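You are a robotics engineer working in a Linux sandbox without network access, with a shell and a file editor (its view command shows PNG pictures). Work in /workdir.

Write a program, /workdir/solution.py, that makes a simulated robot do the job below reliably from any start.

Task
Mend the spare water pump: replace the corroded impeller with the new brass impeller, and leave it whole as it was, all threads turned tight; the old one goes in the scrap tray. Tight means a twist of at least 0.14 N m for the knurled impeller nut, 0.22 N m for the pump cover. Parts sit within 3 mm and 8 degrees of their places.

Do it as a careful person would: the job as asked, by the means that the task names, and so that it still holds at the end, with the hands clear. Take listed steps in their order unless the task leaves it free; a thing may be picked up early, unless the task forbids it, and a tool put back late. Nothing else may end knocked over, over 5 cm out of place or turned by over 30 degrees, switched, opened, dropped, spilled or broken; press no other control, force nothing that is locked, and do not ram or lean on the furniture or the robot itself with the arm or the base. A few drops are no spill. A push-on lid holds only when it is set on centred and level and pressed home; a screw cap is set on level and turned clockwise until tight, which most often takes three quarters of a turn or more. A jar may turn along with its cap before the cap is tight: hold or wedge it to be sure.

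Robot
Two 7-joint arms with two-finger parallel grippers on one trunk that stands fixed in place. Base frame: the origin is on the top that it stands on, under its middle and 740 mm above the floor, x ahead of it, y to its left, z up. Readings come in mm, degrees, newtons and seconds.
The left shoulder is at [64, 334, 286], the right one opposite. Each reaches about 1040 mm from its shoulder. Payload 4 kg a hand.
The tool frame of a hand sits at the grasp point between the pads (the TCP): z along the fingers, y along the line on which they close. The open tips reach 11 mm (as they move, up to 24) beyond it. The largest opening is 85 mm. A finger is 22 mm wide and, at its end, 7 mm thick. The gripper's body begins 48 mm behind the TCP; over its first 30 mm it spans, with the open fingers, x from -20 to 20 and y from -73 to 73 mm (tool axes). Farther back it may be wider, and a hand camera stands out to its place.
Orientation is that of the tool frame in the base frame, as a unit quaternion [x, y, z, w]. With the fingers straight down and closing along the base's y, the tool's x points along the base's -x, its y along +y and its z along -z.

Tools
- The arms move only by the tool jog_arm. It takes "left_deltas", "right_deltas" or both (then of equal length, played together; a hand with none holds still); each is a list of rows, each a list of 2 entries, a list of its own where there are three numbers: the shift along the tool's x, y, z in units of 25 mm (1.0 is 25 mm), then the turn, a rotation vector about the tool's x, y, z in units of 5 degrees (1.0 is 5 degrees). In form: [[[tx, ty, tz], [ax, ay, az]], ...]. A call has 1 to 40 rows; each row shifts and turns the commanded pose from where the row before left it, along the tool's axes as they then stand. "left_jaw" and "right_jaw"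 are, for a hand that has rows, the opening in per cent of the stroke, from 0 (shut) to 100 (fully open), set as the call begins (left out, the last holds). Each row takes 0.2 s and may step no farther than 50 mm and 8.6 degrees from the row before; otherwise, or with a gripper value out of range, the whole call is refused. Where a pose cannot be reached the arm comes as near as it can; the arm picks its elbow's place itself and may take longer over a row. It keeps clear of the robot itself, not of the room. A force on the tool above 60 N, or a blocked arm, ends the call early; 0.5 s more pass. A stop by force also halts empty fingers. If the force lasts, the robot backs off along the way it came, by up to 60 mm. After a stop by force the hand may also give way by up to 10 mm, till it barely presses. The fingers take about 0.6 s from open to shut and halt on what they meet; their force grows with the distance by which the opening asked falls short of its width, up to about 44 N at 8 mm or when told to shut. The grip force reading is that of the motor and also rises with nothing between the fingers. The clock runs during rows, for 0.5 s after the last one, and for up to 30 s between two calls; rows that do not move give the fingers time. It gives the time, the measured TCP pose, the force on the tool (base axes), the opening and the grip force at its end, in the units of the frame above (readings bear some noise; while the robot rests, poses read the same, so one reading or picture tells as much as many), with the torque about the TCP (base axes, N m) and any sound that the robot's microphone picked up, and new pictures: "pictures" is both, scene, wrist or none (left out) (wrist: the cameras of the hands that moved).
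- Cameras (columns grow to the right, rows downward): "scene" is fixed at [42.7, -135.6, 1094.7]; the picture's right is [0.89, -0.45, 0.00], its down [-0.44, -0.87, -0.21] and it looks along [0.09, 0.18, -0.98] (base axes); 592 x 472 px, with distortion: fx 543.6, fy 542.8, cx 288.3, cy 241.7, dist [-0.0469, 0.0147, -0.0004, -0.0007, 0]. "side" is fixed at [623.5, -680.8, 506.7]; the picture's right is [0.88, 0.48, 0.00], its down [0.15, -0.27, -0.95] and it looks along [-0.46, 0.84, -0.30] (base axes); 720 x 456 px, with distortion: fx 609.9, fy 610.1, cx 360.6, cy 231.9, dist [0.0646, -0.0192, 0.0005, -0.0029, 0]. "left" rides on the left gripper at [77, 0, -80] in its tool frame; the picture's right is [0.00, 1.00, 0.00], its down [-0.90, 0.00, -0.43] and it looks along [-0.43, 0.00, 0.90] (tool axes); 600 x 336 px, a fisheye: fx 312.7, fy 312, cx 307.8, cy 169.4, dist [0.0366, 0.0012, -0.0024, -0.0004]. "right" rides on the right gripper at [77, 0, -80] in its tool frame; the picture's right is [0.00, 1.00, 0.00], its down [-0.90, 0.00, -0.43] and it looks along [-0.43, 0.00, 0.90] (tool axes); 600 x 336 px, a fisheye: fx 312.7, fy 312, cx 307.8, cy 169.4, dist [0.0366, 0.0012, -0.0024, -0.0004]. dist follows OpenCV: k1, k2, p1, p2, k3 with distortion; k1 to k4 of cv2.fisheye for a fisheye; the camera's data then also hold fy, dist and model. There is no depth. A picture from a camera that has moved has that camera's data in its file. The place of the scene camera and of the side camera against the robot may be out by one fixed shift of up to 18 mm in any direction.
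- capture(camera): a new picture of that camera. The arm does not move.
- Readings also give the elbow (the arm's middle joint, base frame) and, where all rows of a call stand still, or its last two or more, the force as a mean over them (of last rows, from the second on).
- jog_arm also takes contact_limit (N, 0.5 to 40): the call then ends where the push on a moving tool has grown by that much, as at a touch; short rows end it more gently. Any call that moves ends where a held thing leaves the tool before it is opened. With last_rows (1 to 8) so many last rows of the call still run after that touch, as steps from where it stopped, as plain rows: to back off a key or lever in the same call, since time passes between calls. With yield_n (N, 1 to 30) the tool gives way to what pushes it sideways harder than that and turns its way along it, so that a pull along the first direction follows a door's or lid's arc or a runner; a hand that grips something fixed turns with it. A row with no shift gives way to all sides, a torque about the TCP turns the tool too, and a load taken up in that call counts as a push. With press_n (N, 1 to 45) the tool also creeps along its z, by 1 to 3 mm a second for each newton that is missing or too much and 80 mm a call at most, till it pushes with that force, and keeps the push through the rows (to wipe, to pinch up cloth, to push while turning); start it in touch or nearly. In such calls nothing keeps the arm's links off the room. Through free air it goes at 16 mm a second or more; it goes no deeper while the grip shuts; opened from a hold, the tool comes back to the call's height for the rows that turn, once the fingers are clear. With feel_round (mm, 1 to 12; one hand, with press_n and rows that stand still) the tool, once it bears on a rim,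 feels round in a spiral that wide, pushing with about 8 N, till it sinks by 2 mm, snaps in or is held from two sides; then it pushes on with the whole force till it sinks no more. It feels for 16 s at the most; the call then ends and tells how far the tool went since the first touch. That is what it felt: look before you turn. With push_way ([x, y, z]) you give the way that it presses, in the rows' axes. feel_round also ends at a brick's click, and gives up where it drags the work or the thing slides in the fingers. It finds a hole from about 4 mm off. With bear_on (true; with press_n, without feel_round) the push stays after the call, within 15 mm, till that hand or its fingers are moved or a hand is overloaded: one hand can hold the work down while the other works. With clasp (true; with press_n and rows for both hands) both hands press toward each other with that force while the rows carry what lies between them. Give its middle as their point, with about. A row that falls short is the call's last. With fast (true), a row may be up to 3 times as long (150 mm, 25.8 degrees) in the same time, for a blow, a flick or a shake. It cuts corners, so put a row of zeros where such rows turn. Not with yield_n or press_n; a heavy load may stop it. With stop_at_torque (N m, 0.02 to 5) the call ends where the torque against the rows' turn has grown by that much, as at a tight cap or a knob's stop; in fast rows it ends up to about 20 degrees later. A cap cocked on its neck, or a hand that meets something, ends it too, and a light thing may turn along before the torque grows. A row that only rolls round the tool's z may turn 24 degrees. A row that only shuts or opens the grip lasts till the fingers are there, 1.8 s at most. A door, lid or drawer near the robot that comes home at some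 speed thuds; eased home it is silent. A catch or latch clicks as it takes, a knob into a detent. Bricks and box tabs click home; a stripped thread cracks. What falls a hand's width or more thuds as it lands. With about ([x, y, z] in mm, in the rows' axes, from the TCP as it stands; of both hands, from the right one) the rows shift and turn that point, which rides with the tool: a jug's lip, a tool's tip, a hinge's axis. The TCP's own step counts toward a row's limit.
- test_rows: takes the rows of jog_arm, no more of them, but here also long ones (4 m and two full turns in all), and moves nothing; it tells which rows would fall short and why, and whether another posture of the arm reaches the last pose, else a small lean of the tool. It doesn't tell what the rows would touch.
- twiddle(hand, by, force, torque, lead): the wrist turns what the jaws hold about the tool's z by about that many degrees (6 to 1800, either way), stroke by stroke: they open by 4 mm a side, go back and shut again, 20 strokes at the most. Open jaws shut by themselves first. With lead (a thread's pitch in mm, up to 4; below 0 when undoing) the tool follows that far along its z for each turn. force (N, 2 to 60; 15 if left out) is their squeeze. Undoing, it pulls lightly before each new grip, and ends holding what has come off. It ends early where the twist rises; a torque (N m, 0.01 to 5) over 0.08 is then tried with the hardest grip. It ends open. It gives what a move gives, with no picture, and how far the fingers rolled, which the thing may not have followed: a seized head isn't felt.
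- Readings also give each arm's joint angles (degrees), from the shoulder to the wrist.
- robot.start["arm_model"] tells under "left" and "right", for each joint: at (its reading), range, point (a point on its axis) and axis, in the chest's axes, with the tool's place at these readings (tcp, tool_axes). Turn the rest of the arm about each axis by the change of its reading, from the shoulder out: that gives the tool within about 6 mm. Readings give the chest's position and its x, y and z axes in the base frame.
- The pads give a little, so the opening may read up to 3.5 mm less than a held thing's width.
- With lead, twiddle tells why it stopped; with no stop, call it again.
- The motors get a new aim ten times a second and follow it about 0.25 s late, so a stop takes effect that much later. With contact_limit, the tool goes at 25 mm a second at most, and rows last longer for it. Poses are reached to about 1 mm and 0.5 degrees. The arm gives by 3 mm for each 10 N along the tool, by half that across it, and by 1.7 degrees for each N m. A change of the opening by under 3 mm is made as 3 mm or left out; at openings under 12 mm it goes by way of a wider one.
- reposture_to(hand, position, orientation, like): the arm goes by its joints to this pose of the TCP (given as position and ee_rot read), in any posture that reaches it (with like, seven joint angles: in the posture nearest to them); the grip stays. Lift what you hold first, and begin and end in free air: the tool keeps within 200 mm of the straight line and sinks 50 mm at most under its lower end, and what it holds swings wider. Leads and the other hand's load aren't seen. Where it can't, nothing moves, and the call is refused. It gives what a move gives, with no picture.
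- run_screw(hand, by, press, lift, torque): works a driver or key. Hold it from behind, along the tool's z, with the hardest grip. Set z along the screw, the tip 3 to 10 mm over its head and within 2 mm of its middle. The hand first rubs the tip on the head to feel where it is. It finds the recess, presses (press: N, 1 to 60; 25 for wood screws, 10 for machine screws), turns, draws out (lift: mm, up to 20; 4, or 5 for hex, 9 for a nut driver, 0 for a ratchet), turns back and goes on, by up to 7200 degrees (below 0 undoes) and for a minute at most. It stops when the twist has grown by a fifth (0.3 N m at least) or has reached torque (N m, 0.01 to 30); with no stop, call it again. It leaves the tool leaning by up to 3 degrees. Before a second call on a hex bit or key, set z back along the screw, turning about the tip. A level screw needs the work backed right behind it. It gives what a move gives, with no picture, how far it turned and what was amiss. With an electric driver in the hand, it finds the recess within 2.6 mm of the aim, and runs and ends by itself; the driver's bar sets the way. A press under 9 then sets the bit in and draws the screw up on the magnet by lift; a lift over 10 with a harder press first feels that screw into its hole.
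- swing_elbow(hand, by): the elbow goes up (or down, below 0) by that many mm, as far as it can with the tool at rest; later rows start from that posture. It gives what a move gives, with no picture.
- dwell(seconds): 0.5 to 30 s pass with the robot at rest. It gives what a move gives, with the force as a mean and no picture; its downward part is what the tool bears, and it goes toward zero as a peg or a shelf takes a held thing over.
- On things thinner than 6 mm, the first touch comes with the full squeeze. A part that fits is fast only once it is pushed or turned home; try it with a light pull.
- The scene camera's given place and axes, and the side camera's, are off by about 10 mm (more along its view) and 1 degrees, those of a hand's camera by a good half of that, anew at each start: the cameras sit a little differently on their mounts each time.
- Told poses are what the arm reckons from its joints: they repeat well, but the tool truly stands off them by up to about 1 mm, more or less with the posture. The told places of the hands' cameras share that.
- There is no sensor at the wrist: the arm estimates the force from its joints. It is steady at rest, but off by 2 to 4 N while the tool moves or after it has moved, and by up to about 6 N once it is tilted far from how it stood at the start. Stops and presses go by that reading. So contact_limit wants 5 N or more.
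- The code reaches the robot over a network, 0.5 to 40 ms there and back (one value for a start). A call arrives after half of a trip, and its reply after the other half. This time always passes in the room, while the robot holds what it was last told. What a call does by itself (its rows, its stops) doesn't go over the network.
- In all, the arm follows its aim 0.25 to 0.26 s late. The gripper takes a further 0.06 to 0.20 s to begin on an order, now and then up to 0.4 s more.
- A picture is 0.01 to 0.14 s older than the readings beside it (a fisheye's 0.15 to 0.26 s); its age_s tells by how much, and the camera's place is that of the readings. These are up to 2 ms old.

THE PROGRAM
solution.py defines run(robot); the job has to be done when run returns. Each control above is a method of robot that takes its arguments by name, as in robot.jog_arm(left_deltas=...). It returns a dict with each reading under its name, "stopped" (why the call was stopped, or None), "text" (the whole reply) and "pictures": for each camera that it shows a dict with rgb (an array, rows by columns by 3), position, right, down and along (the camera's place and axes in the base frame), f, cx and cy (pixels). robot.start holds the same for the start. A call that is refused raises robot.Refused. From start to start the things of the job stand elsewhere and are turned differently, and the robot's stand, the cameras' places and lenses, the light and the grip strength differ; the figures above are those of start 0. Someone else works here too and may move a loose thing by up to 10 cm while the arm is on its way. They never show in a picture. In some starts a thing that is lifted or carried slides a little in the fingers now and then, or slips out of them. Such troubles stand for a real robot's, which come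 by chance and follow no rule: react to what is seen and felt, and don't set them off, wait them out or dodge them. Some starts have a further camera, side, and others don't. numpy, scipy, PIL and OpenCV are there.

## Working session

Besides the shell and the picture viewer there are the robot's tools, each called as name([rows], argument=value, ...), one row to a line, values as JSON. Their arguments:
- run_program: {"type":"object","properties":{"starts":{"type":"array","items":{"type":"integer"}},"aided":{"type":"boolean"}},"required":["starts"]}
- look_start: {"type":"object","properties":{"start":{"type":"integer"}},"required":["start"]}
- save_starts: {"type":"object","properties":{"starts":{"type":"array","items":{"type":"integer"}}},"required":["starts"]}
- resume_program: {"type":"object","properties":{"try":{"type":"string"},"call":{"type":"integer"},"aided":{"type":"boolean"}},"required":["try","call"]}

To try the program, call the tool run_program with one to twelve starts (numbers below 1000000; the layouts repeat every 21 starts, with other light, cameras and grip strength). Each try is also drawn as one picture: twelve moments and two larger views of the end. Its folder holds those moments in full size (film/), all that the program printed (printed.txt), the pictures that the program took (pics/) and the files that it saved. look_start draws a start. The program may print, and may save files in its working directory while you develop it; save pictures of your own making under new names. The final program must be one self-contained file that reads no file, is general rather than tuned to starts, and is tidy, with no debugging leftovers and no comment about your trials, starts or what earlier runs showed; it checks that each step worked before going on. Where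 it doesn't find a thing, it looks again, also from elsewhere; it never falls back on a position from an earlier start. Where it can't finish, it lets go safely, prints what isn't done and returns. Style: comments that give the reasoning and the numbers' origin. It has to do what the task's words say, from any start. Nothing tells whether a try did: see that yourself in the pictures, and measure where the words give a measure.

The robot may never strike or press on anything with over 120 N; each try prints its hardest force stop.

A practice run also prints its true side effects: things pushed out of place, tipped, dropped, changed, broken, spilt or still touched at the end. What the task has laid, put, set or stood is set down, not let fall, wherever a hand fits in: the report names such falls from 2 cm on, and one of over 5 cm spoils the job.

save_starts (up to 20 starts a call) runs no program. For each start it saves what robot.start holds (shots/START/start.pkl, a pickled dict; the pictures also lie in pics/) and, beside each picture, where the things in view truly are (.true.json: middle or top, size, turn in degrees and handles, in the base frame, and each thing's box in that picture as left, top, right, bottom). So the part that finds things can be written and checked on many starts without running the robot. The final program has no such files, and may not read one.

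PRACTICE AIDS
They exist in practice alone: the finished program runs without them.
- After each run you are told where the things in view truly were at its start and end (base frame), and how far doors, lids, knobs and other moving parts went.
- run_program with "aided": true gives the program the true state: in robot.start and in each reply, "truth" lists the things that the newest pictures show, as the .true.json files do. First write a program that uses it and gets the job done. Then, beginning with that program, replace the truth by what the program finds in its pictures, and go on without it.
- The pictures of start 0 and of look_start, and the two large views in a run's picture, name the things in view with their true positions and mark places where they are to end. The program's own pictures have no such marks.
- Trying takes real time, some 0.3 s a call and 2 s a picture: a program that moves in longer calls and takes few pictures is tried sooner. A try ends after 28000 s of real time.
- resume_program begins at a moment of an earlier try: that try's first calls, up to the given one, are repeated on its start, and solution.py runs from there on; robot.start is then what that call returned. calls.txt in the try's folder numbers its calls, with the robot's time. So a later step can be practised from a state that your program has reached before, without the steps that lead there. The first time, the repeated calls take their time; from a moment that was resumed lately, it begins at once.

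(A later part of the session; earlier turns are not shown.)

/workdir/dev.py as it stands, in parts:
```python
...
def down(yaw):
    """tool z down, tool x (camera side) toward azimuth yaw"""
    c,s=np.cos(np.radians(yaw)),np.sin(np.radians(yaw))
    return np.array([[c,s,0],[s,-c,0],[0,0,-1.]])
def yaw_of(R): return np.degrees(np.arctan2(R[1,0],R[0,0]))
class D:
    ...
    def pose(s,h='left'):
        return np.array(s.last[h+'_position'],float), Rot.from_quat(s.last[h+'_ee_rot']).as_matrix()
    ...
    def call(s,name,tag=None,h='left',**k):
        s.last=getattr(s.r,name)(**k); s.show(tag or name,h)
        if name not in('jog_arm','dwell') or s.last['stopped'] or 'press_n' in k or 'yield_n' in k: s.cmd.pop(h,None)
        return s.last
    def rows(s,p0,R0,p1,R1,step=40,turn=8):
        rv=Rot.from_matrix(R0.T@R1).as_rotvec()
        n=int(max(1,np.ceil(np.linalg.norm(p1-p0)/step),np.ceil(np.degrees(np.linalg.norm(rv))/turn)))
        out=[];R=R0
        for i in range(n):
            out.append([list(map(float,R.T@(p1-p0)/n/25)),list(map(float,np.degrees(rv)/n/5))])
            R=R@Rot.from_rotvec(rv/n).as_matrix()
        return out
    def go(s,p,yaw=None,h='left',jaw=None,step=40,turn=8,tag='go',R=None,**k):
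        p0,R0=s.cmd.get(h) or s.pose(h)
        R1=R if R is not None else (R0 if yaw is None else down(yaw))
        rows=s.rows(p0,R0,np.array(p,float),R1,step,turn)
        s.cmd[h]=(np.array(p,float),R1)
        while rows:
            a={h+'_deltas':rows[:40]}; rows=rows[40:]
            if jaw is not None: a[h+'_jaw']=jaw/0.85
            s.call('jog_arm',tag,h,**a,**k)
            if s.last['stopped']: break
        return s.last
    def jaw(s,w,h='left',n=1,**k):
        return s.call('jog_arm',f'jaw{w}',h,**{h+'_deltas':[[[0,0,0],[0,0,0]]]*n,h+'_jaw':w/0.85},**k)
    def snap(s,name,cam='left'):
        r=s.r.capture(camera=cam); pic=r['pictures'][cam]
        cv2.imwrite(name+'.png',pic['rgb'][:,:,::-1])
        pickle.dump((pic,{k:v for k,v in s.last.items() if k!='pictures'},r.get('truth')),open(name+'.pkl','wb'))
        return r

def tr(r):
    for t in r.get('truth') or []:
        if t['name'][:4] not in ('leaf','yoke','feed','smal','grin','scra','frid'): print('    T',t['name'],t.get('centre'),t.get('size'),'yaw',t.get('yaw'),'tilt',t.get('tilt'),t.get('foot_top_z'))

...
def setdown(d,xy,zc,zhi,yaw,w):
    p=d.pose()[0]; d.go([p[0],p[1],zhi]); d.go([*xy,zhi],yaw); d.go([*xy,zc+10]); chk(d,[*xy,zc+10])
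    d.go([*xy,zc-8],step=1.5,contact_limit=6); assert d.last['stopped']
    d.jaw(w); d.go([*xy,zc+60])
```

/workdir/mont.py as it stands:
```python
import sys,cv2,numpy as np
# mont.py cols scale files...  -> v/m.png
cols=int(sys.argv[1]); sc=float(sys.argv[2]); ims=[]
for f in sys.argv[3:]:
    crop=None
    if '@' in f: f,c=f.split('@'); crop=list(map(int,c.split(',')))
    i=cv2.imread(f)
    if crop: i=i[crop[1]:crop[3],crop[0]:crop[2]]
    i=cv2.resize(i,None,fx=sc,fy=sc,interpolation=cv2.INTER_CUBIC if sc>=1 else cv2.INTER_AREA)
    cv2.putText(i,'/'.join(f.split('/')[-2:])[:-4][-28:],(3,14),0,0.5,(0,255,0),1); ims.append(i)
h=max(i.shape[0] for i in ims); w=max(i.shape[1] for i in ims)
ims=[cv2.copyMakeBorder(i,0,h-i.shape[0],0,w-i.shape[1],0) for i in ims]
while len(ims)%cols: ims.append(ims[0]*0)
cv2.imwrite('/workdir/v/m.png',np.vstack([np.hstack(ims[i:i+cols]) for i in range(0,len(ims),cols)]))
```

View /workdir/v/m.png

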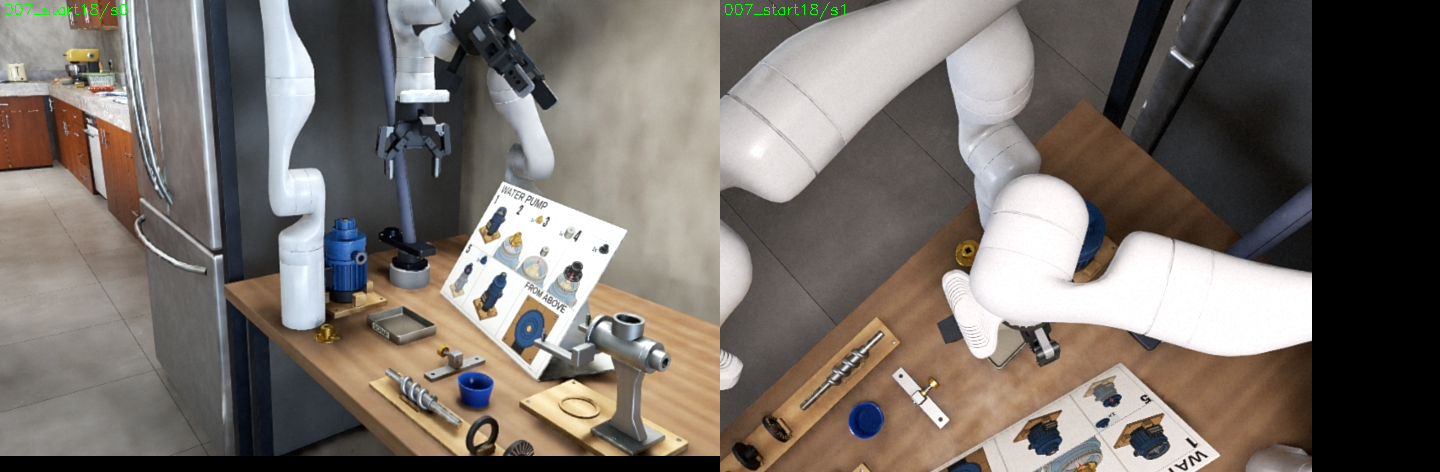

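```bash
cd /workdir; python3 - <<'E'
s=open('dev.py').read()
a=s.index("    def go(s,p"); b=s.index("    def jaw(")
s=s[:a]+'''    def yaw(s,h='left'):
        q=s.last[h+'_joint angles']; p,R=s.pose(h)
        est=np.degrees(np.arctan2(p[1]-330,p[0]-60))-q[6]
        return est+(yaw_of(R)-est+180)%360-180
    def go(s,p,yaw=None,h='left',jaw=None,step=40,turn=8,tag='go',R=None,**k):
        p0,R0=s.cmd.get(h) or s.pose(h); p=np.array(p,float)
        y0=s.yaw(h); y0+=(yaw_of(R0)-y0+180)%360-180
        if R is not None: rows=s.rows(p0,R0,p,R,step,turn); R1=R
        else:
            if yaw is None: yaw=y0
            R1=down(yaw); E=Rot.from_matrix(down(y0).T@R0).as_rotvec()
            if np.linalg.norm(p-p0)>5: turn=min(turn,8)
            n=int(max(1,np.ceil(np.linalg.norm(p-p0)/step),np.ceil((abs(yaw-y0)+np.degrees(np.linalg.norm(E)))/turn))); rows=[]; Ra=R0
            if turn>8 and np.linalg.norm(E)>1e-6:
                rows.append([[0,0,0],list(map(float,np.degrees(-E)/5))]); Ra=down(y0); E=E*0
            for i in range(1,n+1):
                Rb=down(y0+(yaw-y0)*i/n)@Rot.from_rotvec(E*(1-i/n)).as_matrix()
                rows.append([list(map(float,np.round(Ra.T@(p-p0)/n/25,6))),list(map(float,np.round(np.degrees(Rot.from_matrix(Ra.T@Rb).as_rotvec())/5,6)))]); Ra=Rb
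        s.cmd[h]=(p,R1)
        while rows:
            a={h+'_deltas':rows[:40]}; rows=rows[40:]
            if jaw is not None: a[h+'_jaw']=jaw/0.85
            s.call('jog_arm',tag,h,**a,**k)
            if 'out of reach' in s.last['text']: raise RuntimeError('reach')
            if s.last['stopped']: break
        return s.last
'''+s[b:]
open('dev.py','w').write(s)
E
sed -i 's/cv2.imwrite(.\/workdir\/v\/m.png./cv2.imwrite("\/workdir\/v\/m.png"/; s/^cols=/import os\nif os.path.exists("\/workdir\/v\/m.png"): os.remove("\/workdir\/v\/m.png")\ncols=/' mont.py
```

```text
(no output)
```

run_program(starts=[0], aided=true)

```text
start 0: the program ran to its end; ended at 99 s after 65 calls; force stops 0; side effects: none; picture: runs/010_start0/film.png
truly, at the start (base frame, mm): new brass impeller middle [262.0, -32.0, 12.0], turned 66.0 degrees; pump cover middle [150.0, -130.0, 169.0], turned 90.0 degrees; scrap tray top [130.0, 60.0, 4.0], turned 0.0 degrees
truly, at the end (base frame, mm): new brass impeller middle [262.0, -32.0, 12.0], turned 66.0 degrees; diffuser ring middle [290.0, -160.0, 15.0], turned 90.0 degrees; knurled impeller nut middle [150.0, -130.0, 159.0], turned 90.0 degrees; pump cover middle [283.0, -272.0, 29.0], turned 0.0 degrees; corroded impeller middle [150.0, -130.0, 140.0], turned 90.0 degrees; scrap tray middle [130.0, 60.0, 11.0], turned 90.0 degrees; yoke middle [145.0, 236.0, 19.0], turned 90.0 degrees; leaflet middle [-198.0, 131.0, 133.0], turned 100.0 degrees
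0.0, 58.0]
    T corroded impeller [150.0, -130.0, 140.0] [52.0, 52.0, 24.0] yaw 90.0 tilt 0 [128.0, 152.0]
[go] t=82.6 p=[ 148.6 -130.3  225.2] yaw=0.5 tilt=0.11 F=[-0.8, 1.6, -0.4] T=[-0.44, 0.0, 0.01] w=41.9 g=44.1 q7=-60.4 stop=
[go] t=83.9 p=[ 289.7 -159.2  224.4] yaw=0.3 tilt=0.11 F=[-1.1, 1.9, -1.3] T=[-0.38, -0.07, 0.3] w=41.9 g=43.7 q7=-46.6 stop=
[go] t=85.4 p=[ 289.2 -160.4   46. ] yaw=0.3 tilt=0.16 F=[0.0, 1.2, 0.7] T=[-0.1, 0.19, 0.19] w=41.9 g=43.3 q7=-39.1 stop=
[go] t=88.0 p=[ 289.7 -160.3   35.7] yaw=0.3 tilt=0.11 F=[-1.0, 0.7, 1.5] T=[-0.09, 0.11, 0.11] w=41.9 g=43.9 q7=-38.9 stop=stopped in row 10 (left hand): the force on the tool changed by as much as was asked; the 
[jaw55] t=88.9 p=[ 288.8 -159.9   35.7] yaw=0.3 tilt=0.11 F=[-1.5, 0.3, 0.2] T=[-0.03, 0.03, 0.13] w=54.7 g=0.1 q7=-38.9 stop=
[go] t=89.8 p=[ 290.6 -160.3   96.2] yaw=0.3 tilt=0.16 F=[-0.6, 1.3, -1.5] T=[-0.29, -0.07, 0.19] w=54.7 g=0.1 q7=-41.7 stop=
    T new brass impeller [262.0, -32.0, 12.0] [52.0, 52.0, 24.0] yaw 66.0 tilt 0 [0.0, 24.0]
    T diffuser ring [290.0, -160.0, 15.0] [70.0, 70.0, 30.0] yaw 90.0 tilt 0 [0.0, 30.0]
    T knurled impeller nut [150.0, -130.0, 159.0] [22.0, 22.0, 14.0] yaw 90.0 tilt 0 [152.0, 166.0]
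    T pump cover [283.0, -272.0, 29.0] [94.0, 94.0, 58.0] yaw 0.0 tilt 0 [0.0, 58.0]
    T corroded impeller [150.0, -130.0, 140.0] [52.0, 52.0, 24.0] yaw 90.0 tilt 0 [128.0, 152.0]
[go] t=92.0 p=[ 290.4 -160.7  228.9] yaw=0.3 tilt=0.11 F=[1.6, 1.4, -0.1] T=[-0.03, 0.38, 0.01] w=54.7 g=0.0 q7=-46.6 stop=
[go] t=93.5 p=[ 150.5 -129.3  229.7] yaw=0.1 tilt=0.16 F=[1.4, 2.0, 0.6] T=[-0.45, 0.18, 0.12] w=54.7 g=0.1 q7=-59.9 stop=
    T new brass impeller [262.0, -32.0, 12.0] [52.0, 52.0, 24.0] yaw 66.0 tilt 0 [0.0, 24.0]
    T diffuser ring [290.0, -160.0, 15.0] [70.0, 70.0, 30.0] yaw 90.0 tilt 0 [0.0, 30.0]
    T knurled impeller nut [150.0, -130.0, 159.0] [22.0, 22.0, 14.0] yaw 90.0 tilt 0 [152.0, 166.0]
    T pump cover [283.0, -272.0, 29.0] [94.0, 94.0, 58.0] yaw 0.0 tilt 0 [0.0, 58.0]
    T corroded impeller [150.0, -130.0, 140.0] [52.0, 52.0, 24.0] yaw 90.0 tilt 0 [128.0, 152.0]
[go] t=95.0 p=[ 150.2 -130.3  190.3] yaw=0.1 tilt=0.11 F=[-1.1, 2.0, -0.9] T=[-0.28, 0.02, 0.13] w=54.7 g=0.0 q7=-58.3 stop=
[go] t=95.9 p=[  90.6 -130.1  200.8] yaw=0.1 tilt=0.11 F=[1.3, 1.5, 0.4] T=[-0.16, 0.17, -0.01] w=54.7 g=0.0 q7=-65.8 stop=
[go] t=98.9 p=[ 150.7 -129.9  190.9] yaw=-90.1 tilt=0.11 F=[-1.1, 1.6, -0.4] T=[-0.33, -0.1, 0.12] w=54.7 g=0.0 q7=20.3 stop=
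```

```bash
cd /workdir; R=$(ls -d runs/*|tail -1); tail -1 $R/calls.txt; grep -n "jaw0\|stop=s\|heard" $R/printed.txt | cut -c1-150; python3 mont.py 3 1.6 $R/{d1,d5,d6,h3,e1,e2}.png@130,0,480,336
```

```text
65 98.9 s capture
8:[jaw0] t=18.7 p=[ 150.  -129.7  188.9] yaw=-90.2 tilt=0.23 F=[-0.1, 1.3, 0.9] T=[-0.28, 0.03, 0.11] w=56.0 g=43.4 q7=14.8 stop=
13:[jaw0] t=29.9 p=[ 150.  -130.3  190.9] yaw=-90.0 tilt=0.16 F=[0.9, 2.4, 0.5] T=[-0.41, 0.33, 0.06] w=56.0 g=43.5 q7=-25.2 stop=
18:[jaw0] t=39.2 p=[ 149.9 -130.3  192.3] yaw=-90.2 tilt=0.16 F=[-0.1, 1.9, 0.1] T=[-0.26, 0.05, 0.14] w=56.0 g=43.5 q7=-26.9 stop=
21:[go] t=44.3 p=[ 149.7 -129.6  193.6] yaw=90.5 tilt=0.11 F=[1.0, 2.1, -0.2] T=[0.01, -0.36, 0.08] w=56.0 g=43.4 q7=-133.4 stop=stopped in row 5 (lef
25:[jaw0] t=51.4 p=[ 149.7 -131.1  192.4] yaw=-90.4 tilt=0.41 F=[-2.1, -1.6, 0.4] T=[-0.26, -0.05, 0.18] w=56.0 g=43.9 q7=-29.8 stop=
34:[go] t=67.9 p=[ 284.  -272.    49.1] yaw=-0.7 tilt=0.16 F=[-1.3, 2.5, -1.1] T=[-0.47, -0.16, 0.05] w=56.0 g=43.5 q7=-50.4 stop=stopped in row 9 (le
48:[jaw0] t=78.1 p=[ 149.2 -130.8  175.6] yaw=0.5 tilt=0.11 F=[0.7, 2.0, -1.0] T=[-0.36, 0.29, 0.1] w=41.9 g=44.4 q7=-57.6 stop=
58:[go] t=88.0 p=[ 289.7 -160.3   35.7] yaw=0.3 tilt=0.11 F=[-1.0, 0.7, 1.5] T=[-0.09, 0.11, 0.11] w=41.9 g=43.9 q7=-38.9 stop=stopped in row 10 (left
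```

View /workdir/v/m.png

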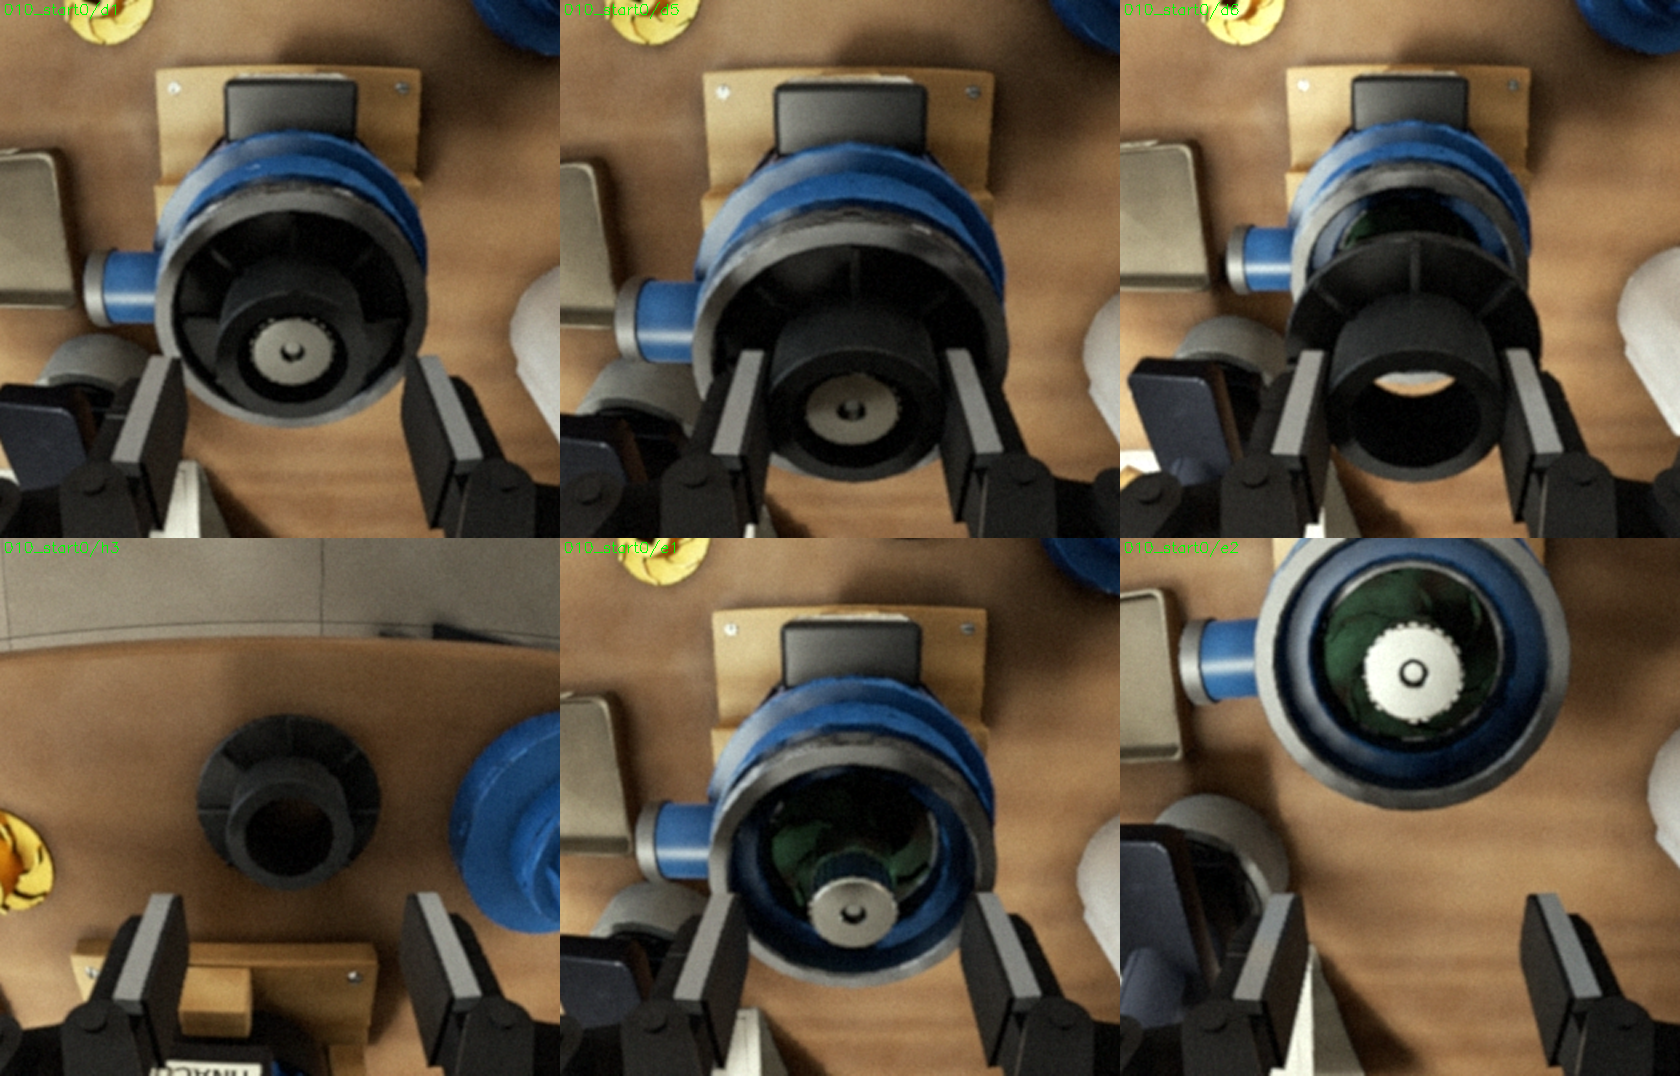

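```bash
cd /workdir
cat > solution.py <<'E'
import sys,os; sys.path.insert(0,'/workdir')
from dev import *
def run(robot):
    d=D(robot); C=np.array([150,-130,0.]); z=177.
    for i in range(16):
        d.go(C+[0,0,z],-90,jaw=36,turn=20)
        d.jaw(0)
        d.go(C+[0,0,z+0.3],0,turn=15)
        d.go(C+[0,0,z+0.6],90,turn=15); z+=0.6
        tr(d.snap(f'n{i}'))
        d.go(C+[0,0,z+5],step=1,contact_limit=8)
        if not d.last['stopped']: break
        d.go(C+[0,0,z])
        d.jaw(36)
    d.go(C+[0,0,z+30],step=5,contact_limit=10); d.go(C+[0,0,220],0); tr(d.snap('f0'))
    setdown(d,[310,-90],25,220,0,40); tr(d.snap('h3'))
    d.go([310,-90,220]); d.go(C+[0,0,220],0); tr(d.snap('e0'))
    d.go(C+[0,0,190],0); d.snap('e1'); d.go(C+[-60,0,200],0); d.snap('e2');
    d.go(C+[0,0,190],0,jaw=36);d.go(C+[0,0,163],0,step=3,contact_limit=8); d.jaw(0); d.snap('e3')
    d.go(C+[0,0,180],step=2,contact_limit=15); d.go(C+[0,0,215],step=10,contact_limit=15); tr(d.snap('e4'))
    setdown(d,[130,60],38,215,0,36); tr(d.snap('h4'))
    d.go([130,60,220]); d.go(C+[0,0,220],0,jaw=85); tr(d.snap('g0'))
    d.go(C+[0,0,180],0); d.snap('g1'); d.go(C+[-55,0,185],0); d.snap('g2'); d.go(C+[0,0,185],0);d.go(C+[0,0,185],-45); d.snap('g3')
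    d.go(C+[0,0,220]); d.go([262,-32,220],0); d.go([262,-32,100],0); d.snap('i0'); d.go([262,-32,55],0); d.snap('i1')
E
```

```text
(no output)
```

resume_program(try="010_start0", call=65, aided=true)

```text
start 0: the program ran to its end; ended at 294 s after 149 calls; force stops 0; side effects: none; picture: runs/011_start0/film.png
truly, at the start (base frame, mm): new brass impeller middle [262.0, -32.0, 12.0], turned 66.0 degrees; pump cover middle [150.0, -130.0, 169.0], turned 90.0 degrees; scrap tray top [130.0, 60.0, 4.0], turned 0.0 degrees
truly, at the end (base frame, mm): new brass impeller middle [262.0, -32.0, 12.0], turned 66.0 degrees; diffuser ring middle [290.0, -160.0, 15.0], turned 90.0 degrees; knurled impeller nut middle [312.0, -93.0, 7.0], turned 157.0 degrees; pump cover middle [283.0, -272.0, 29.0], turned 0.0 degrees; corroded impeller middle [130.0, 61.0, 16.0], turned 90.0 degrees; scrap tray top [130.0, 60.0, 4.0], turned 0.0 degrees; scrap tray middle [130.0, 60.0, 11.0], turned 90.0 degrees; yoke middle [145.0, 236.0, 19.0], turned 90.0 degrees; feed auger middle [274.0, 315.0, 24.0], turned 90.0 degrees; small enamel cup middle [180.0, 340.0, 17.0], turned 90.0 degrees
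6.2 stop=stopped in row 9 (left hand): the force on the tool changed by as much as was asked; the c
[jaw36] t=281.1 p=[129.7  61.   39.4] yaw=-0.2 tilt=0.36 F=[0.5, 1.7, 1.9] T=[-0.39, 0.13, 0.14] w=35.5 g=0.1 q7=-46.2 stop=
[go] t=282.0 p=[130.   60.6  97.7] yaw=0.0 tilt=0.23 F=[-1.5, 2.2, 0.3] T=[-0.3, -0.17, 0.04] w=35.5 g=0.1 q7=-55.1 stop=
    T new brass impeller [262.0, -32.0, 12.0] [52.0, 52.0, 24.0] yaw 66.0 tilt 0 [0.0, 24.0]
    T diffuser ring [290.0, -160.0, 15.0] [70.0, 70.0, 30.0] yaw 90.0 tilt 0 [0.0, 30.0]
    T knurled impeller nut [312.0, -93.0, 7.0] [22.0, 22.0, 14.0] yaw 157.0 tilt 0 [0.0, 14.0]
    T pump cover [283.0, -272.0, 29.0] [94.0, 94.0, 58.0] yaw 0.0 tilt 0 [0.0, 58.0]
    T corroded impeller [130.0, 61.0, 16.0] [52.0, 52.0, 24.0] yaw 90.0 tilt 0 [4.0, 28.0]
[go] t=283.4 p=[130.2  60.1 219.7] yaw=-0.2 tilt=0.16 F=[0.2, 1.6, -0.6] T=[-0.47, 0.03, 0.0] w=35.5 g=0.0 q7=-72.8 stop=
[go] t=285.0 p=[ 150.  -129.4  219.8] yaw=-0.1 tilt=0.11 F=[0.1, 2.0, -0.9] T=[-0.36, 0.06, 0.0] w=84.8 g=0.2 q7=-65.4 stop=
    T new brass impeller [262.0, -32.0, 12.0] [52.0, 52.0, 24.0] yaw 66.0 tilt 0 [0.0, 24.0]
    T diffuser ring [290.0, -160.0, 15.0] [70.0, 70.0, 30.0] yaw 90.0 tilt 0 [0.0, 30.0]
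    T knurled impeller nut [312.0, -93.0, 7.0] [22.0, 22.0, 14.0] yaw 157.0 tilt 0 [0.0, 14.0]
    T pump cover [283.0, -272.0, 29.0] [94.0, 94.0, 58.0] yaw 0.0 tilt 0 [0.0, 58.0]
    T corroded impeller [130.0, 61.0, 16.0] [52.0, 52.0, 24.0] yaw 90.0 tilt 0 [4.0, 28.0]
[go] t=285.8 p=[ 149.8 -129.5  181.1] yaw=-0.1 tilt=0.16 F=[-0.1, 0.3, -0.7] T=[-0.13, 0.15, 0.02] w=84.8 g=0.0 q7=-63.3 stop=
[go] t=286.7 p=[  94.9 -129.9  185.5] yaw=-0.1 tilt=0.26 F=[-0.1, 0.6, -0.8] T=[-0.15, -0.01, 0.0] w=84.8 g=0.1 q7=-70.9 stop=
[go] t=287.9 p=[ 150.3 -129.4  184.9] yaw=-0.1 tilt=0.26 F=[-0.3, 1.3, 0.6] T=[-0.33, -0.19, 0.03] w=84.8 g=0.2 q7=-64.0 stop=
[go] t=289.6 p=[ 150.  -129.9  185.5] yaw=-45.2 tilt=0.11 F=[1.4, 0.9, -0.6] T=[-0.23, 0.05, 0.1] w=84.8 g=0.1 q7=-24.8 stop=
[go] t=290.3 p=[ 149.9 -129.   220.8] yaw=-44.9 tilt=0.26 F=[0.2, 2.8, -1.5] T=[-0.29, 0.1, 0.0] w=84.8 g=0.1 q7=-26.0 stop=
[go] t=292.1 p=[262.3 -31.1 219.8] yaw=0.3 tilt=0.49 F=[0.0, -0.2, -0.3] T=[-0.05, 0.14, 0.06] w=84.8 g=0.0 q7=-47.6 stop=
[go] t=293.2 p=[262.2 -31.7  99.8] yaw=0.1 tilt=0.32 F=[-0.7, 1.8, -0.5] T=[-0.24, 0.04, 0.05] w=84.8 g=0.0 q7=-41.0 stop=
[go] t=294.1 p=[261.7 -31.5  55. ] yaw=0.1 tilt=0.32 F=[-0.2, 1.1, 0.9] T=[-0.07, 0.09, 0.06] w=84.8 g=0.1 q7=-36.7 stop=
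```

```bash
cd /workdir; R=$(ls -d runs/*|tail -1); tail -1 $R/calls.txt; grep -n "jaw0\|stop=s\|heard" $R/printed.txt | cut -c1-150; grep "T knur\|T corr" $R/printed.txt | awk '!s[$0]++';  python3 mont.py 4 1.6 $R/{f0,h3,e2,e4,g1,g2,g3,i1}.png@180,0,440,336
```

```text
214 294.1 s capture
2:[jaw0] t=101.1 p=[ 149.7 -129.5  177.2] yaw=-90.0 tilt=0.26 F=[-2.3, -0.9, 0.4] T=[0.1, -0.2, -0.07] w=22.1 g=43.5 q7=21.5 stop=
10:[go] t=106.6 p=[ 150.  -130.   177.7] yaw=89.9 tilt=0.26 F=[-0.8, 1.0, -0.4] T=[-0.03, -0.16, 0.15] w=20.5 g=43.3 q7=-132.6 stop=stopped in row 5 (
14:[jaw0] t=112.2 p=[ 149.8 -130.2  177.8] yaw=-89.8 tilt=0.11 F=[-1.6, 1.7, -1.7] T=[-0.11, 0.13, 0.1] w=20.5 g=44.3 q7=-27.2 stop=
22:[go] t=117.4 p=[ 150.  -129.7  178.2] yaw=90.3 tilt=0.16 F=[0.7, 1.7, -0.3] T=[-0.31, 0.1, -0.01] w=20.5 g=43.1 q7=-135.2 stop=stopped in row 5 (le
26:[jaw0] t=122.9 p=[ 149.7 -130.3  178.5] yaw=-90.4 tilt=0.26 F=[-2.5, 1.4, 0.6] T=[-0.06, -0.11, 0.15] w=20.5 g=43.9 q7=-33.7 stop=
34:[go] t=128.1 p=[ 149.7 -129.7  179.1] yaw=90.5 tilt=0.11 F=[1.6, 2.3, 0.0] T=[-0.05, 0.02, 0.14] w=20.5 g=43.4 q7=-137.9 stop=stopped in row 5 (lef
38:[jaw0] t=134.3 p=[ 149.8 -130.6  179.3] yaw=-90.8 tilt=0.16 F=[-3.0, 2.8, 0.5] T=[-0.51, -0.05, -0.08] w=20.5 g=44.2 q7=-35.3 stop=
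46:[go] t=139.4 p=[ 150.  -128.8  179.7] yaw=90.1 tilt=0.11 F=[0.7, 6.0, -1.1] T=[-0.05, 0.01, 0.15] w=20.5 g=44.1 q7=-139.9 stop=stopped in row 5 (le
50:[jaw0] t=146.9 p=[ 149.8 -132.3  179.6] yaw=-90.8 tilt=0.23 F=[1.2, 1.2, 1.9] T=[-0.22, -0.07, -0.02] w=20.5 g=44.1 q7=-36.7 stop=
58:[go] t=152.2 p=[ 149.9 -127.5  180.3] yaw=89.8 tilt=0.32 F=[0.3, 1.0, 1.5] T=[-0.14, 0.21, 0.21] w=20.5 g=43.4 q7=-142.0 stop=stopped in row 5 (lef
62:[jaw0] t=158.9 p=[ 149.8 -130.4  179.9] yaw=-90.2 tilt=0.32 F=[-2.6, 2.7, -0.4] T=[-0.5, 0.16, -0.04] w=20.5 g=43.9 q7=-35.0 stop=
70:[go] t=164.1 p=[ 150.  -129.3  180.3] yaw=90.4 tilt=0.26 F=[0.5, 4.1, 0.3] T=[-0.2, 0.3, 0.01] w=20.5 g=43.9 q7=-138.7 stop=stopped in row 5 (left 
74:[jaw0] t=170.6 p=[ 149.7 -130.7  180.9] yaw=-90.6 tilt=0.26 F=[-1.9, 1.6, 1.2] T=[-0.41, 0.35, 0.02] w=20.5 g=43.9 q7=-36.0 stop=
82:[go] t=175.6 p=[ 149.9 -128.8  181.5] yaw=90.3 tilt=0.16 F=[-1.0, 6.4, -0.3] T=[-0.11, -0.09, 0.07] w=20.5 g=44.0 q7=-141.1 stop=stopped in row 5 (
86:[jaw0] t=182.0 p=[ 149.9 -132.   181.3] yaw=-90.9 tilt=0.41 F=[-2.1, 2.3, 0.9] T=[-0.11, -0.04, 0.06] w=20.5 g=44.2 q7=-37.4 stop=
94:[go] t=187.4 p=[ 149.8 -127.7  181.6] yaw=90.2 tilt=0.41 F=[-1.5, 3.6, -1.9] T=[0.11, 0.17, 0.12] w=20.5 g=43.7 q7=-143.4 stop=stopped in row 5 (le
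98:[jaw0] t=193.9 p=[ 149.7 -130.1  181.5] yaw=-90.5 tilt=0.11 F=[-0.6, -0.2, -0.8] T=[-0.13, 0.17, -0.03] w=20.5 g=43.9 q7=-28.3 stop=
106:[go] t=199.1 p=[ 150.  -129.3  182.1] yaw=89.7 tilt=0.26 F=[0.3, 2.4, -0.3] T=[-0.08, 0.1, 0.12] w=20.5 g=43.9 q7=-157.5 stop=stopped in row 5 (le
110:[jaw0] t=204.8 p=[ 149.6 -130.5  181.8] yaw=-90.3 tilt=0.26 F=[-1.8, 0.1, -0.5] T=[-0.02, 0.02, -0.08] w=20.5 g=43.7 q7=-31.7 stop=
118:[go] t=210.2 p=[ 149.9 -129.3  182.7] yaw=90.1 tilt=0.32 F=[-0.3, 4.1, -1.0] T=[-0.28, 0.09, 0.0] w=20.5 g=43.8 q7=-161.3 stop=stopped in row 5 (l
122:[jaw0] t=216.9 p=[ 149.9 -131.4  182.9] yaw=-90.3 tilt=0.41 F=[-1.3, 2.4, 1.2] T=[-0.28, 0.16, 0.03] w=20.5 g=44.0 q7=-32.7 stop=
130:[go] t=222.1 p=[ 149.8 -128.3  183.3] yaw=90.8 tilt=0.16 F=[0.6, 2.6, 0.5] T=[0.14, 0.24, -0.02] w=20.5 g=44.2 q7=-137.4 stop=stopped in row 5 (le
134:[jaw0] t=228.9 p=[ 149.7 -129.6  184.1] yaw=-90.6 tilt=0.26 F=[0.0, 1.3, 0.2] T=[-0.2, 0.25, 0.12] w=20.5 g=43.3 q7=-33.9 stop=
142:[go] t=234.1 p=[ 149.7 -130.   184.4] yaw=90.2 tilt=0.11 F=[2.3, 0.2, -0.6] T=[0.05, 0.02, 0.14] w=20.5 g=43.5 q7=-139.3 stop=stopped in row 5 (le
146:[jaw0] t=241.1 p=[ 149.6 -129.5  184.7] yaw=-90.7 tilt=0.23 F=[2.8, 1.2, 0.5] T=[-0.15, 0.24, 0.04] w=20.5 g=43.6 q7=-35.8 stop=
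165:[go] t=257.4 p=[310.9 -92.6  29.4] yaw=-0.5 tilt=0.26 F=[0.0, 1.0, 0.1] T=[0.05, 0.03, 0.18] w=20.5 g=44.2 q7=-36.7 stop=stopped in row 8 (left ha
183:[jaw0] t=269.8 p=[ 149.2 -129.6  163.4] yaw=-0.2 tilt=0.36 F=[-0.8, 0.6, 0.0] T=[-0.21, 0.07, -0.01] w=24.0 g=43.9 q7=-63.5 stop=
194:[go] t=280.1 p=[129.7  61.   39.5] yaw=-0.2 tilt=0.36 F=[0.6, 1.7, 2.2] T=[-0.39, 0.11, 0.13] w=24.0 g=43.1 q7=-46.2 stop=stopped in row 9 (left h
    T knurled impeller nut [150.0, -130.0, 159.0] [22.0, 22.0, 14.0] yaw -112.0 tilt 0 [152.0, 166.0]
    T corroded impeller [150.0, -130.0, 140.0] [52.0, 52.0, 24.0] yaw 90.0 tilt 0 [128.0, 152.0]
    T knurled impeller nut [150.0, -130.0, 160.0] [22.0, 22.0, 14.0] yaw 68.0 tilt 0 [153.0, 167.0]
    T knurled impeller nut [150.0, -130.0, 160.0] [22.0, 22.0, 14.0] yaw -112.0 tilt 0 [153.0, 167.0]
    T knurled impeller nut [150.0, -130.0, 161.0] [22.0, 22.0, 14.0] yaw 67.0 tilt 0 [154.0, 168.0]
    T knurled impeller nut [150.0, -130.0, 161.0] [22.0, 22.0, 14.0] yaw -113.0 tilt 0 [154.0, 168.0]
    T knurled impeller nut [150.0, -130.0, 162.0] [22.0, 22.0, 14.0] yaw 68.0 tilt 0 [155.0, 169.0]
    T knurled impeller nut [150.0, -130.0, 162.0] [22.0, 22.0, 14.0] yaw -113.0 tilt 0 [155.0, 169.0]
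    T knurled impeller nut [150.0, -130.0, 163.0] [22.0, 22.0, 14.0] yaw 68.0 tilt 0 [156.0, 170.0]
    T knurled impeller nut [150.0, -130.0, 163.0] [22.0, 22.0, 14.0] yaw -112.0 tilt 0 [156.0, 170.0]
    T knurled impeller nut [150.0, -130.0, 164.0] [22.0, 22.0, 14.0] yaw 68.0 tilt 0 [157.0, 171.0]
    T knurled impeller nut [150.0, -130.0, 164.0] [22.0, 22.0, 14.0] yaw -112.0 tilt 0 [157.0, 171.0]
    T knurled impeller nut [150.0, -130.0, 165.0] [22.0, 22.0, 14.0] yaw 68.0 tilt 0 [158.0, 172.0]
    T knurled impeller nut [150.0, -130.0, 166.0] [22.0, 22.0, 14.0] yaw -113.0 tilt 0 [159.0, 173.0]
    T knurled impeller nut [150.0, -130.0, 200.0] [22.0, 22.0, 14.0] yaw 157.0 tilt 0 [193.0, 207.0]
    T knurled impeller nut [312.0, -93.0, 7.0] [22.0, 22.0, 14.0] yaw 157.0 tilt 0 [0.0, 14.0]
    T corroded impeller [150.0, -129.0, 192.0] [52.0, 52.0, 24.0] yaw 90.0 tilt 0 [180.0, 204.0]
    T corroded impeller [130.0, 61.0, 16.0] [52.0, 52.0, 24.0] yaw 90.0 tilt 0 [4.0, 28.0]
```

View /workdir/v/m.png

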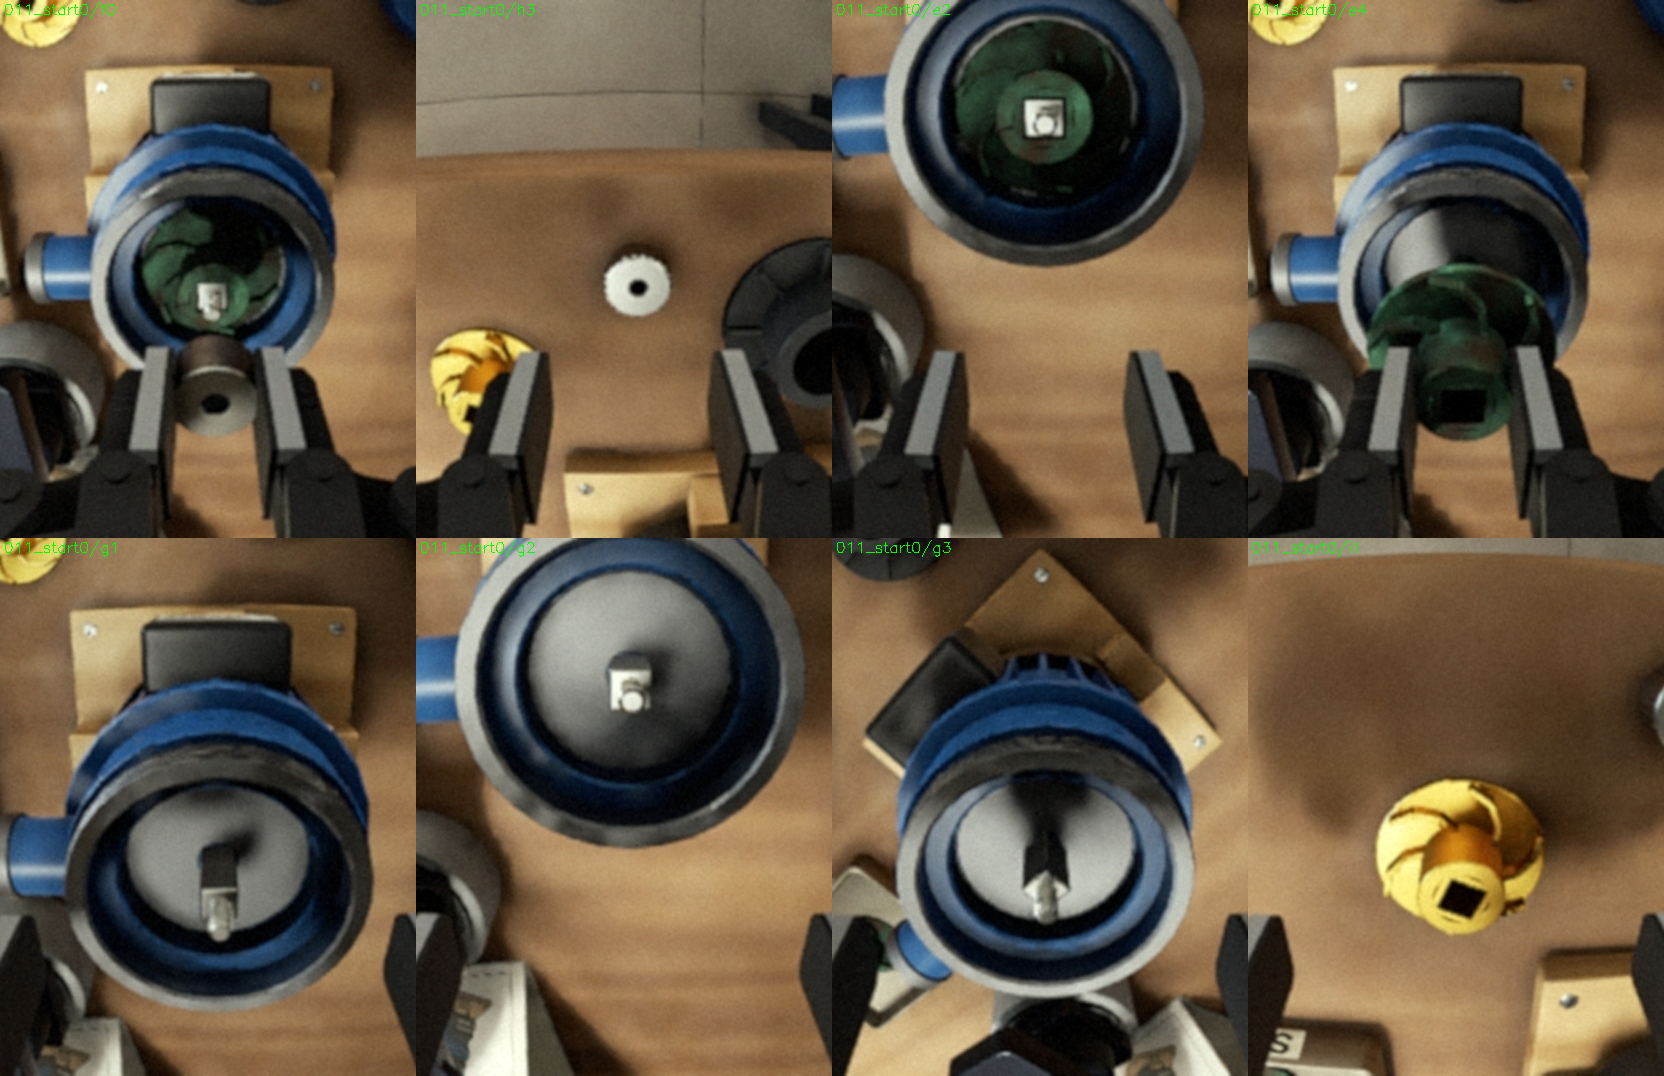

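```bash
cd /workdir
cat > solution.py <<'E'
import sys,os; sys.path.insert(0,'/workdir')
from dev import *
def run(robot):
    d=D(robot); C=np.array([150,-130,0.]); N=np.array([262,-32,0.])
    d.go(N+[2,2,55],-24+90+12,jaw=40); d.go(N+[2,2,36],step=10); d.jaw(0); tr(d.snap('a0')); d.jaw(40)
    d.go(N+[0,0,36],-24+8,turn=20); d.jaw(0); tr(d.snap('a1'))
    d.go(N+[0,0,60]); d.go(N+[0,0,215]); tr(d.snap('a2')); d.go(C+[0,0,215],0); d.snap('a3')
    for dx,dy,dyaw in ((0,0,0),(0.8,0,0),(0,0.8,0),(0,0,4),(1.5,0,0),(0,0,8),(2,2,0)):
        print('=====',dx,dy,dyaw)
        d.go(C+[dx,dy,191],dyaw,step=10,contact_limit=8)
        d.go(C+[dx,dy,180],dyaw,step=2,contact_limit=8)
        d.go(C+[0,0,191],step=10)
E
```

```text
(no output)
```

resume_program(try="011_start0", call=214, aided=true)

```text
start 0: the program ran to its end; ended at 336 s after 34 calls; force stops 0; side effects: wp impeller is still touched; picture: runs/012_start0/film.png
truly, at the start (base frame, mm): new brass impeller middle [262.0, -32.0, 12.0], turned 66.0 degrees; pump cover middle [150.0, -130.0, 169.0], turned 90.0 degrees; scrap tray top [130.0, 60.0, 4.0], turned 0.0 degrees
truly, at the end (base frame, mm): new brass impeller middle [150.0, -130.0, 168.0], turned 67.0 degrees; diffuser ring middle [290.0, -160.0, 15.0], turned 90.0 degrees; knurled impeller nut middle [311.0, -93.0, 7.0], turned 157.0 degrees; pump cover middle [283.0, -272.0, 29.0], turned 0.0 degrees; corroded impeller middle [130.0, 60.0, 16.0], turned 90.0 degrees; scrap tray top [130.0, 60.0, 4.0], turned 0.0 degrees; scrap tray middle [130.0, 60.0, 11.0], turned 90.0 degrees; yoke middle [145.0, 236.0, 19.0], turned 90.0 degrees; leaflet middle [-198.0, 131.0, 133.0], turned 100.0 degrees
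w=-0.5 tilt=0.32 F=[0.2, 1.1, -0.4] T=[-0.05, -0.06, 0.08] w=22.1 g=43.2 q7=-75.2 stop=
===== 0 0.8 0
[go] t=319.4 p=[ 150.  -129.   191.1] yaw=0.1 tilt=0.32 F=[0.2, 1.4, 0.1] T=[-0.14, -0.01, 0.08] w=22.1 g=43.7 q7=-75.6 stop=
[go] t=321.3 p=[ 151.1 -129.7  185.5] yaw=0.3 tilt=0.34 F=[1.7, -0.2, 1.4] T=[-0.13, -0.19, 0.04] w=22.1 g=44.0 q7=-75.6 stop=stopped in row 6 (left hand): the force on the tool changed by as much as was asked; the c
[go] t=322.1 p=[ 148.4 -129.2  190.6] yaw=0.2 tilt=0.26 F=[0.5, 1.6, -1.0] T=[-0.28, 0.06, 0.11] w=22.1 g=44.1 q7=-75.6 stop=
===== 0 0 4
[go] t=322.8 p=[ 148.7 -129.   191.2] yaw=3.9 tilt=0.36 F=[0.3, 1.3, -1.7] T=[-0.21, 0.02, 0.14] w=22.1 g=43.4 q7=-78.8 stop=
[go] t=324.5 p=[ 148.9 -129.4  187. ] yaw=3.9 tilt=0.36 F=[1.1, 0.3, 1.3] T=[-0.02, 0.24, 0.05] w=22.1 g=44.0 q7=-78.7 stop=stopped in row 6 (left hand): the force on the tool changed by as much as was asked; the c
[go] t=325.2 p=[ 149.7 -129.7  190.7] yaw=3.9 tilt=0.36 F=[0.4, -0.9, -2.8] T=[0.22, 0.06, -0.18] w=22.1 g=43.5 q7=-78.3 stop=
===== 1.5 0 0
[go] t=326.1 p=[ 151.5 -130.   191.2] yaw=-0.2 tilt=0.36 F=[1.1, 0.8, -1.1] T=[0.01, 0.19, -0.09] w=22.1 g=43.5 q7=-74.7 stop=
[go] t=327.9 p=[ 151.6 -129.7  185.4] yaw=-0.1 tilt=0.34 F=[-0.8, 1.4, 0.9] T=[-0.09, -0.01, 0.07] w=22.1 g=43.4 q7=-74.6 stop=stopped in row 6 (left hand): the force on the tool changed by as much as was asked; the c
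[go] t=328.6 p=[ 150.2 -130.3  191. ] yaw=-0.1 tilt=0.36 F=[0.3, 0.3, -2.1] T=[0.0, 0.01, 0.02] w=22.1 g=43.7 q7=-75.3 stop=
===== 0 0 8
[go] t=329.5 p=[ 150.5 -130.3  191.4] yaw=8.1 tilt=0.36 F=[1.2, 1.5, -0.7] T=[-0.13, 0.31, 0.06] w=22.1 g=43.9 q7=-82.6 stop=
[go] t=331.4 p=[ 150.5 -129.9  185.4] yaw=8.1 tilt=0.26 F=[1.5, 0.7, 1.3] T=[0.04, 0.39, 0.12] w=22.1 g=43.4 q7=-82.6 stop=stopped in row 6 (left hand): the force on the tool changed by as much as was asked; the c
[go] t=332.2 p=[ 148.9 -130.1  191.1] yaw=8.1 tilt=0.23 F=[-0.8, -0.6, -1.1] T=[0.12, 0.02, 0.05] w=22.1 g=44.0 q7=-82.7 stop=
===== 2 2 0
[go] t=333.1 p=[ 151.3 -128.1  190.4] yaw=0.2 tilt=0.34 F=[-0.3, -0.4, -0.7] T=[-0.03, 0.03, 0.05] w=22.1 g=43.8 q7=-75.5 stop=
[go] t=334.9 p=[ 151.6 -128.8  186. ] yaw=-0.3 tilt=0.34 F=[-0.5, 0.4, 1.9] T=[-0.17, 0.06, -0.09] w=22.1 g=43.4 q7=-75.1 stop=stopped in row 6 (left hand): the force on the tool changed by as much as was asked; the c
[go] t=335.6 p=[ 149.9 -129.5  191.5] yaw=-0.3 tilt=0.26 F=[0.5, 2.3, -0.1] T=[-0.47, 0.14, -0.01] w=22.1 g=43.8 q7=-75.0 stop=
```

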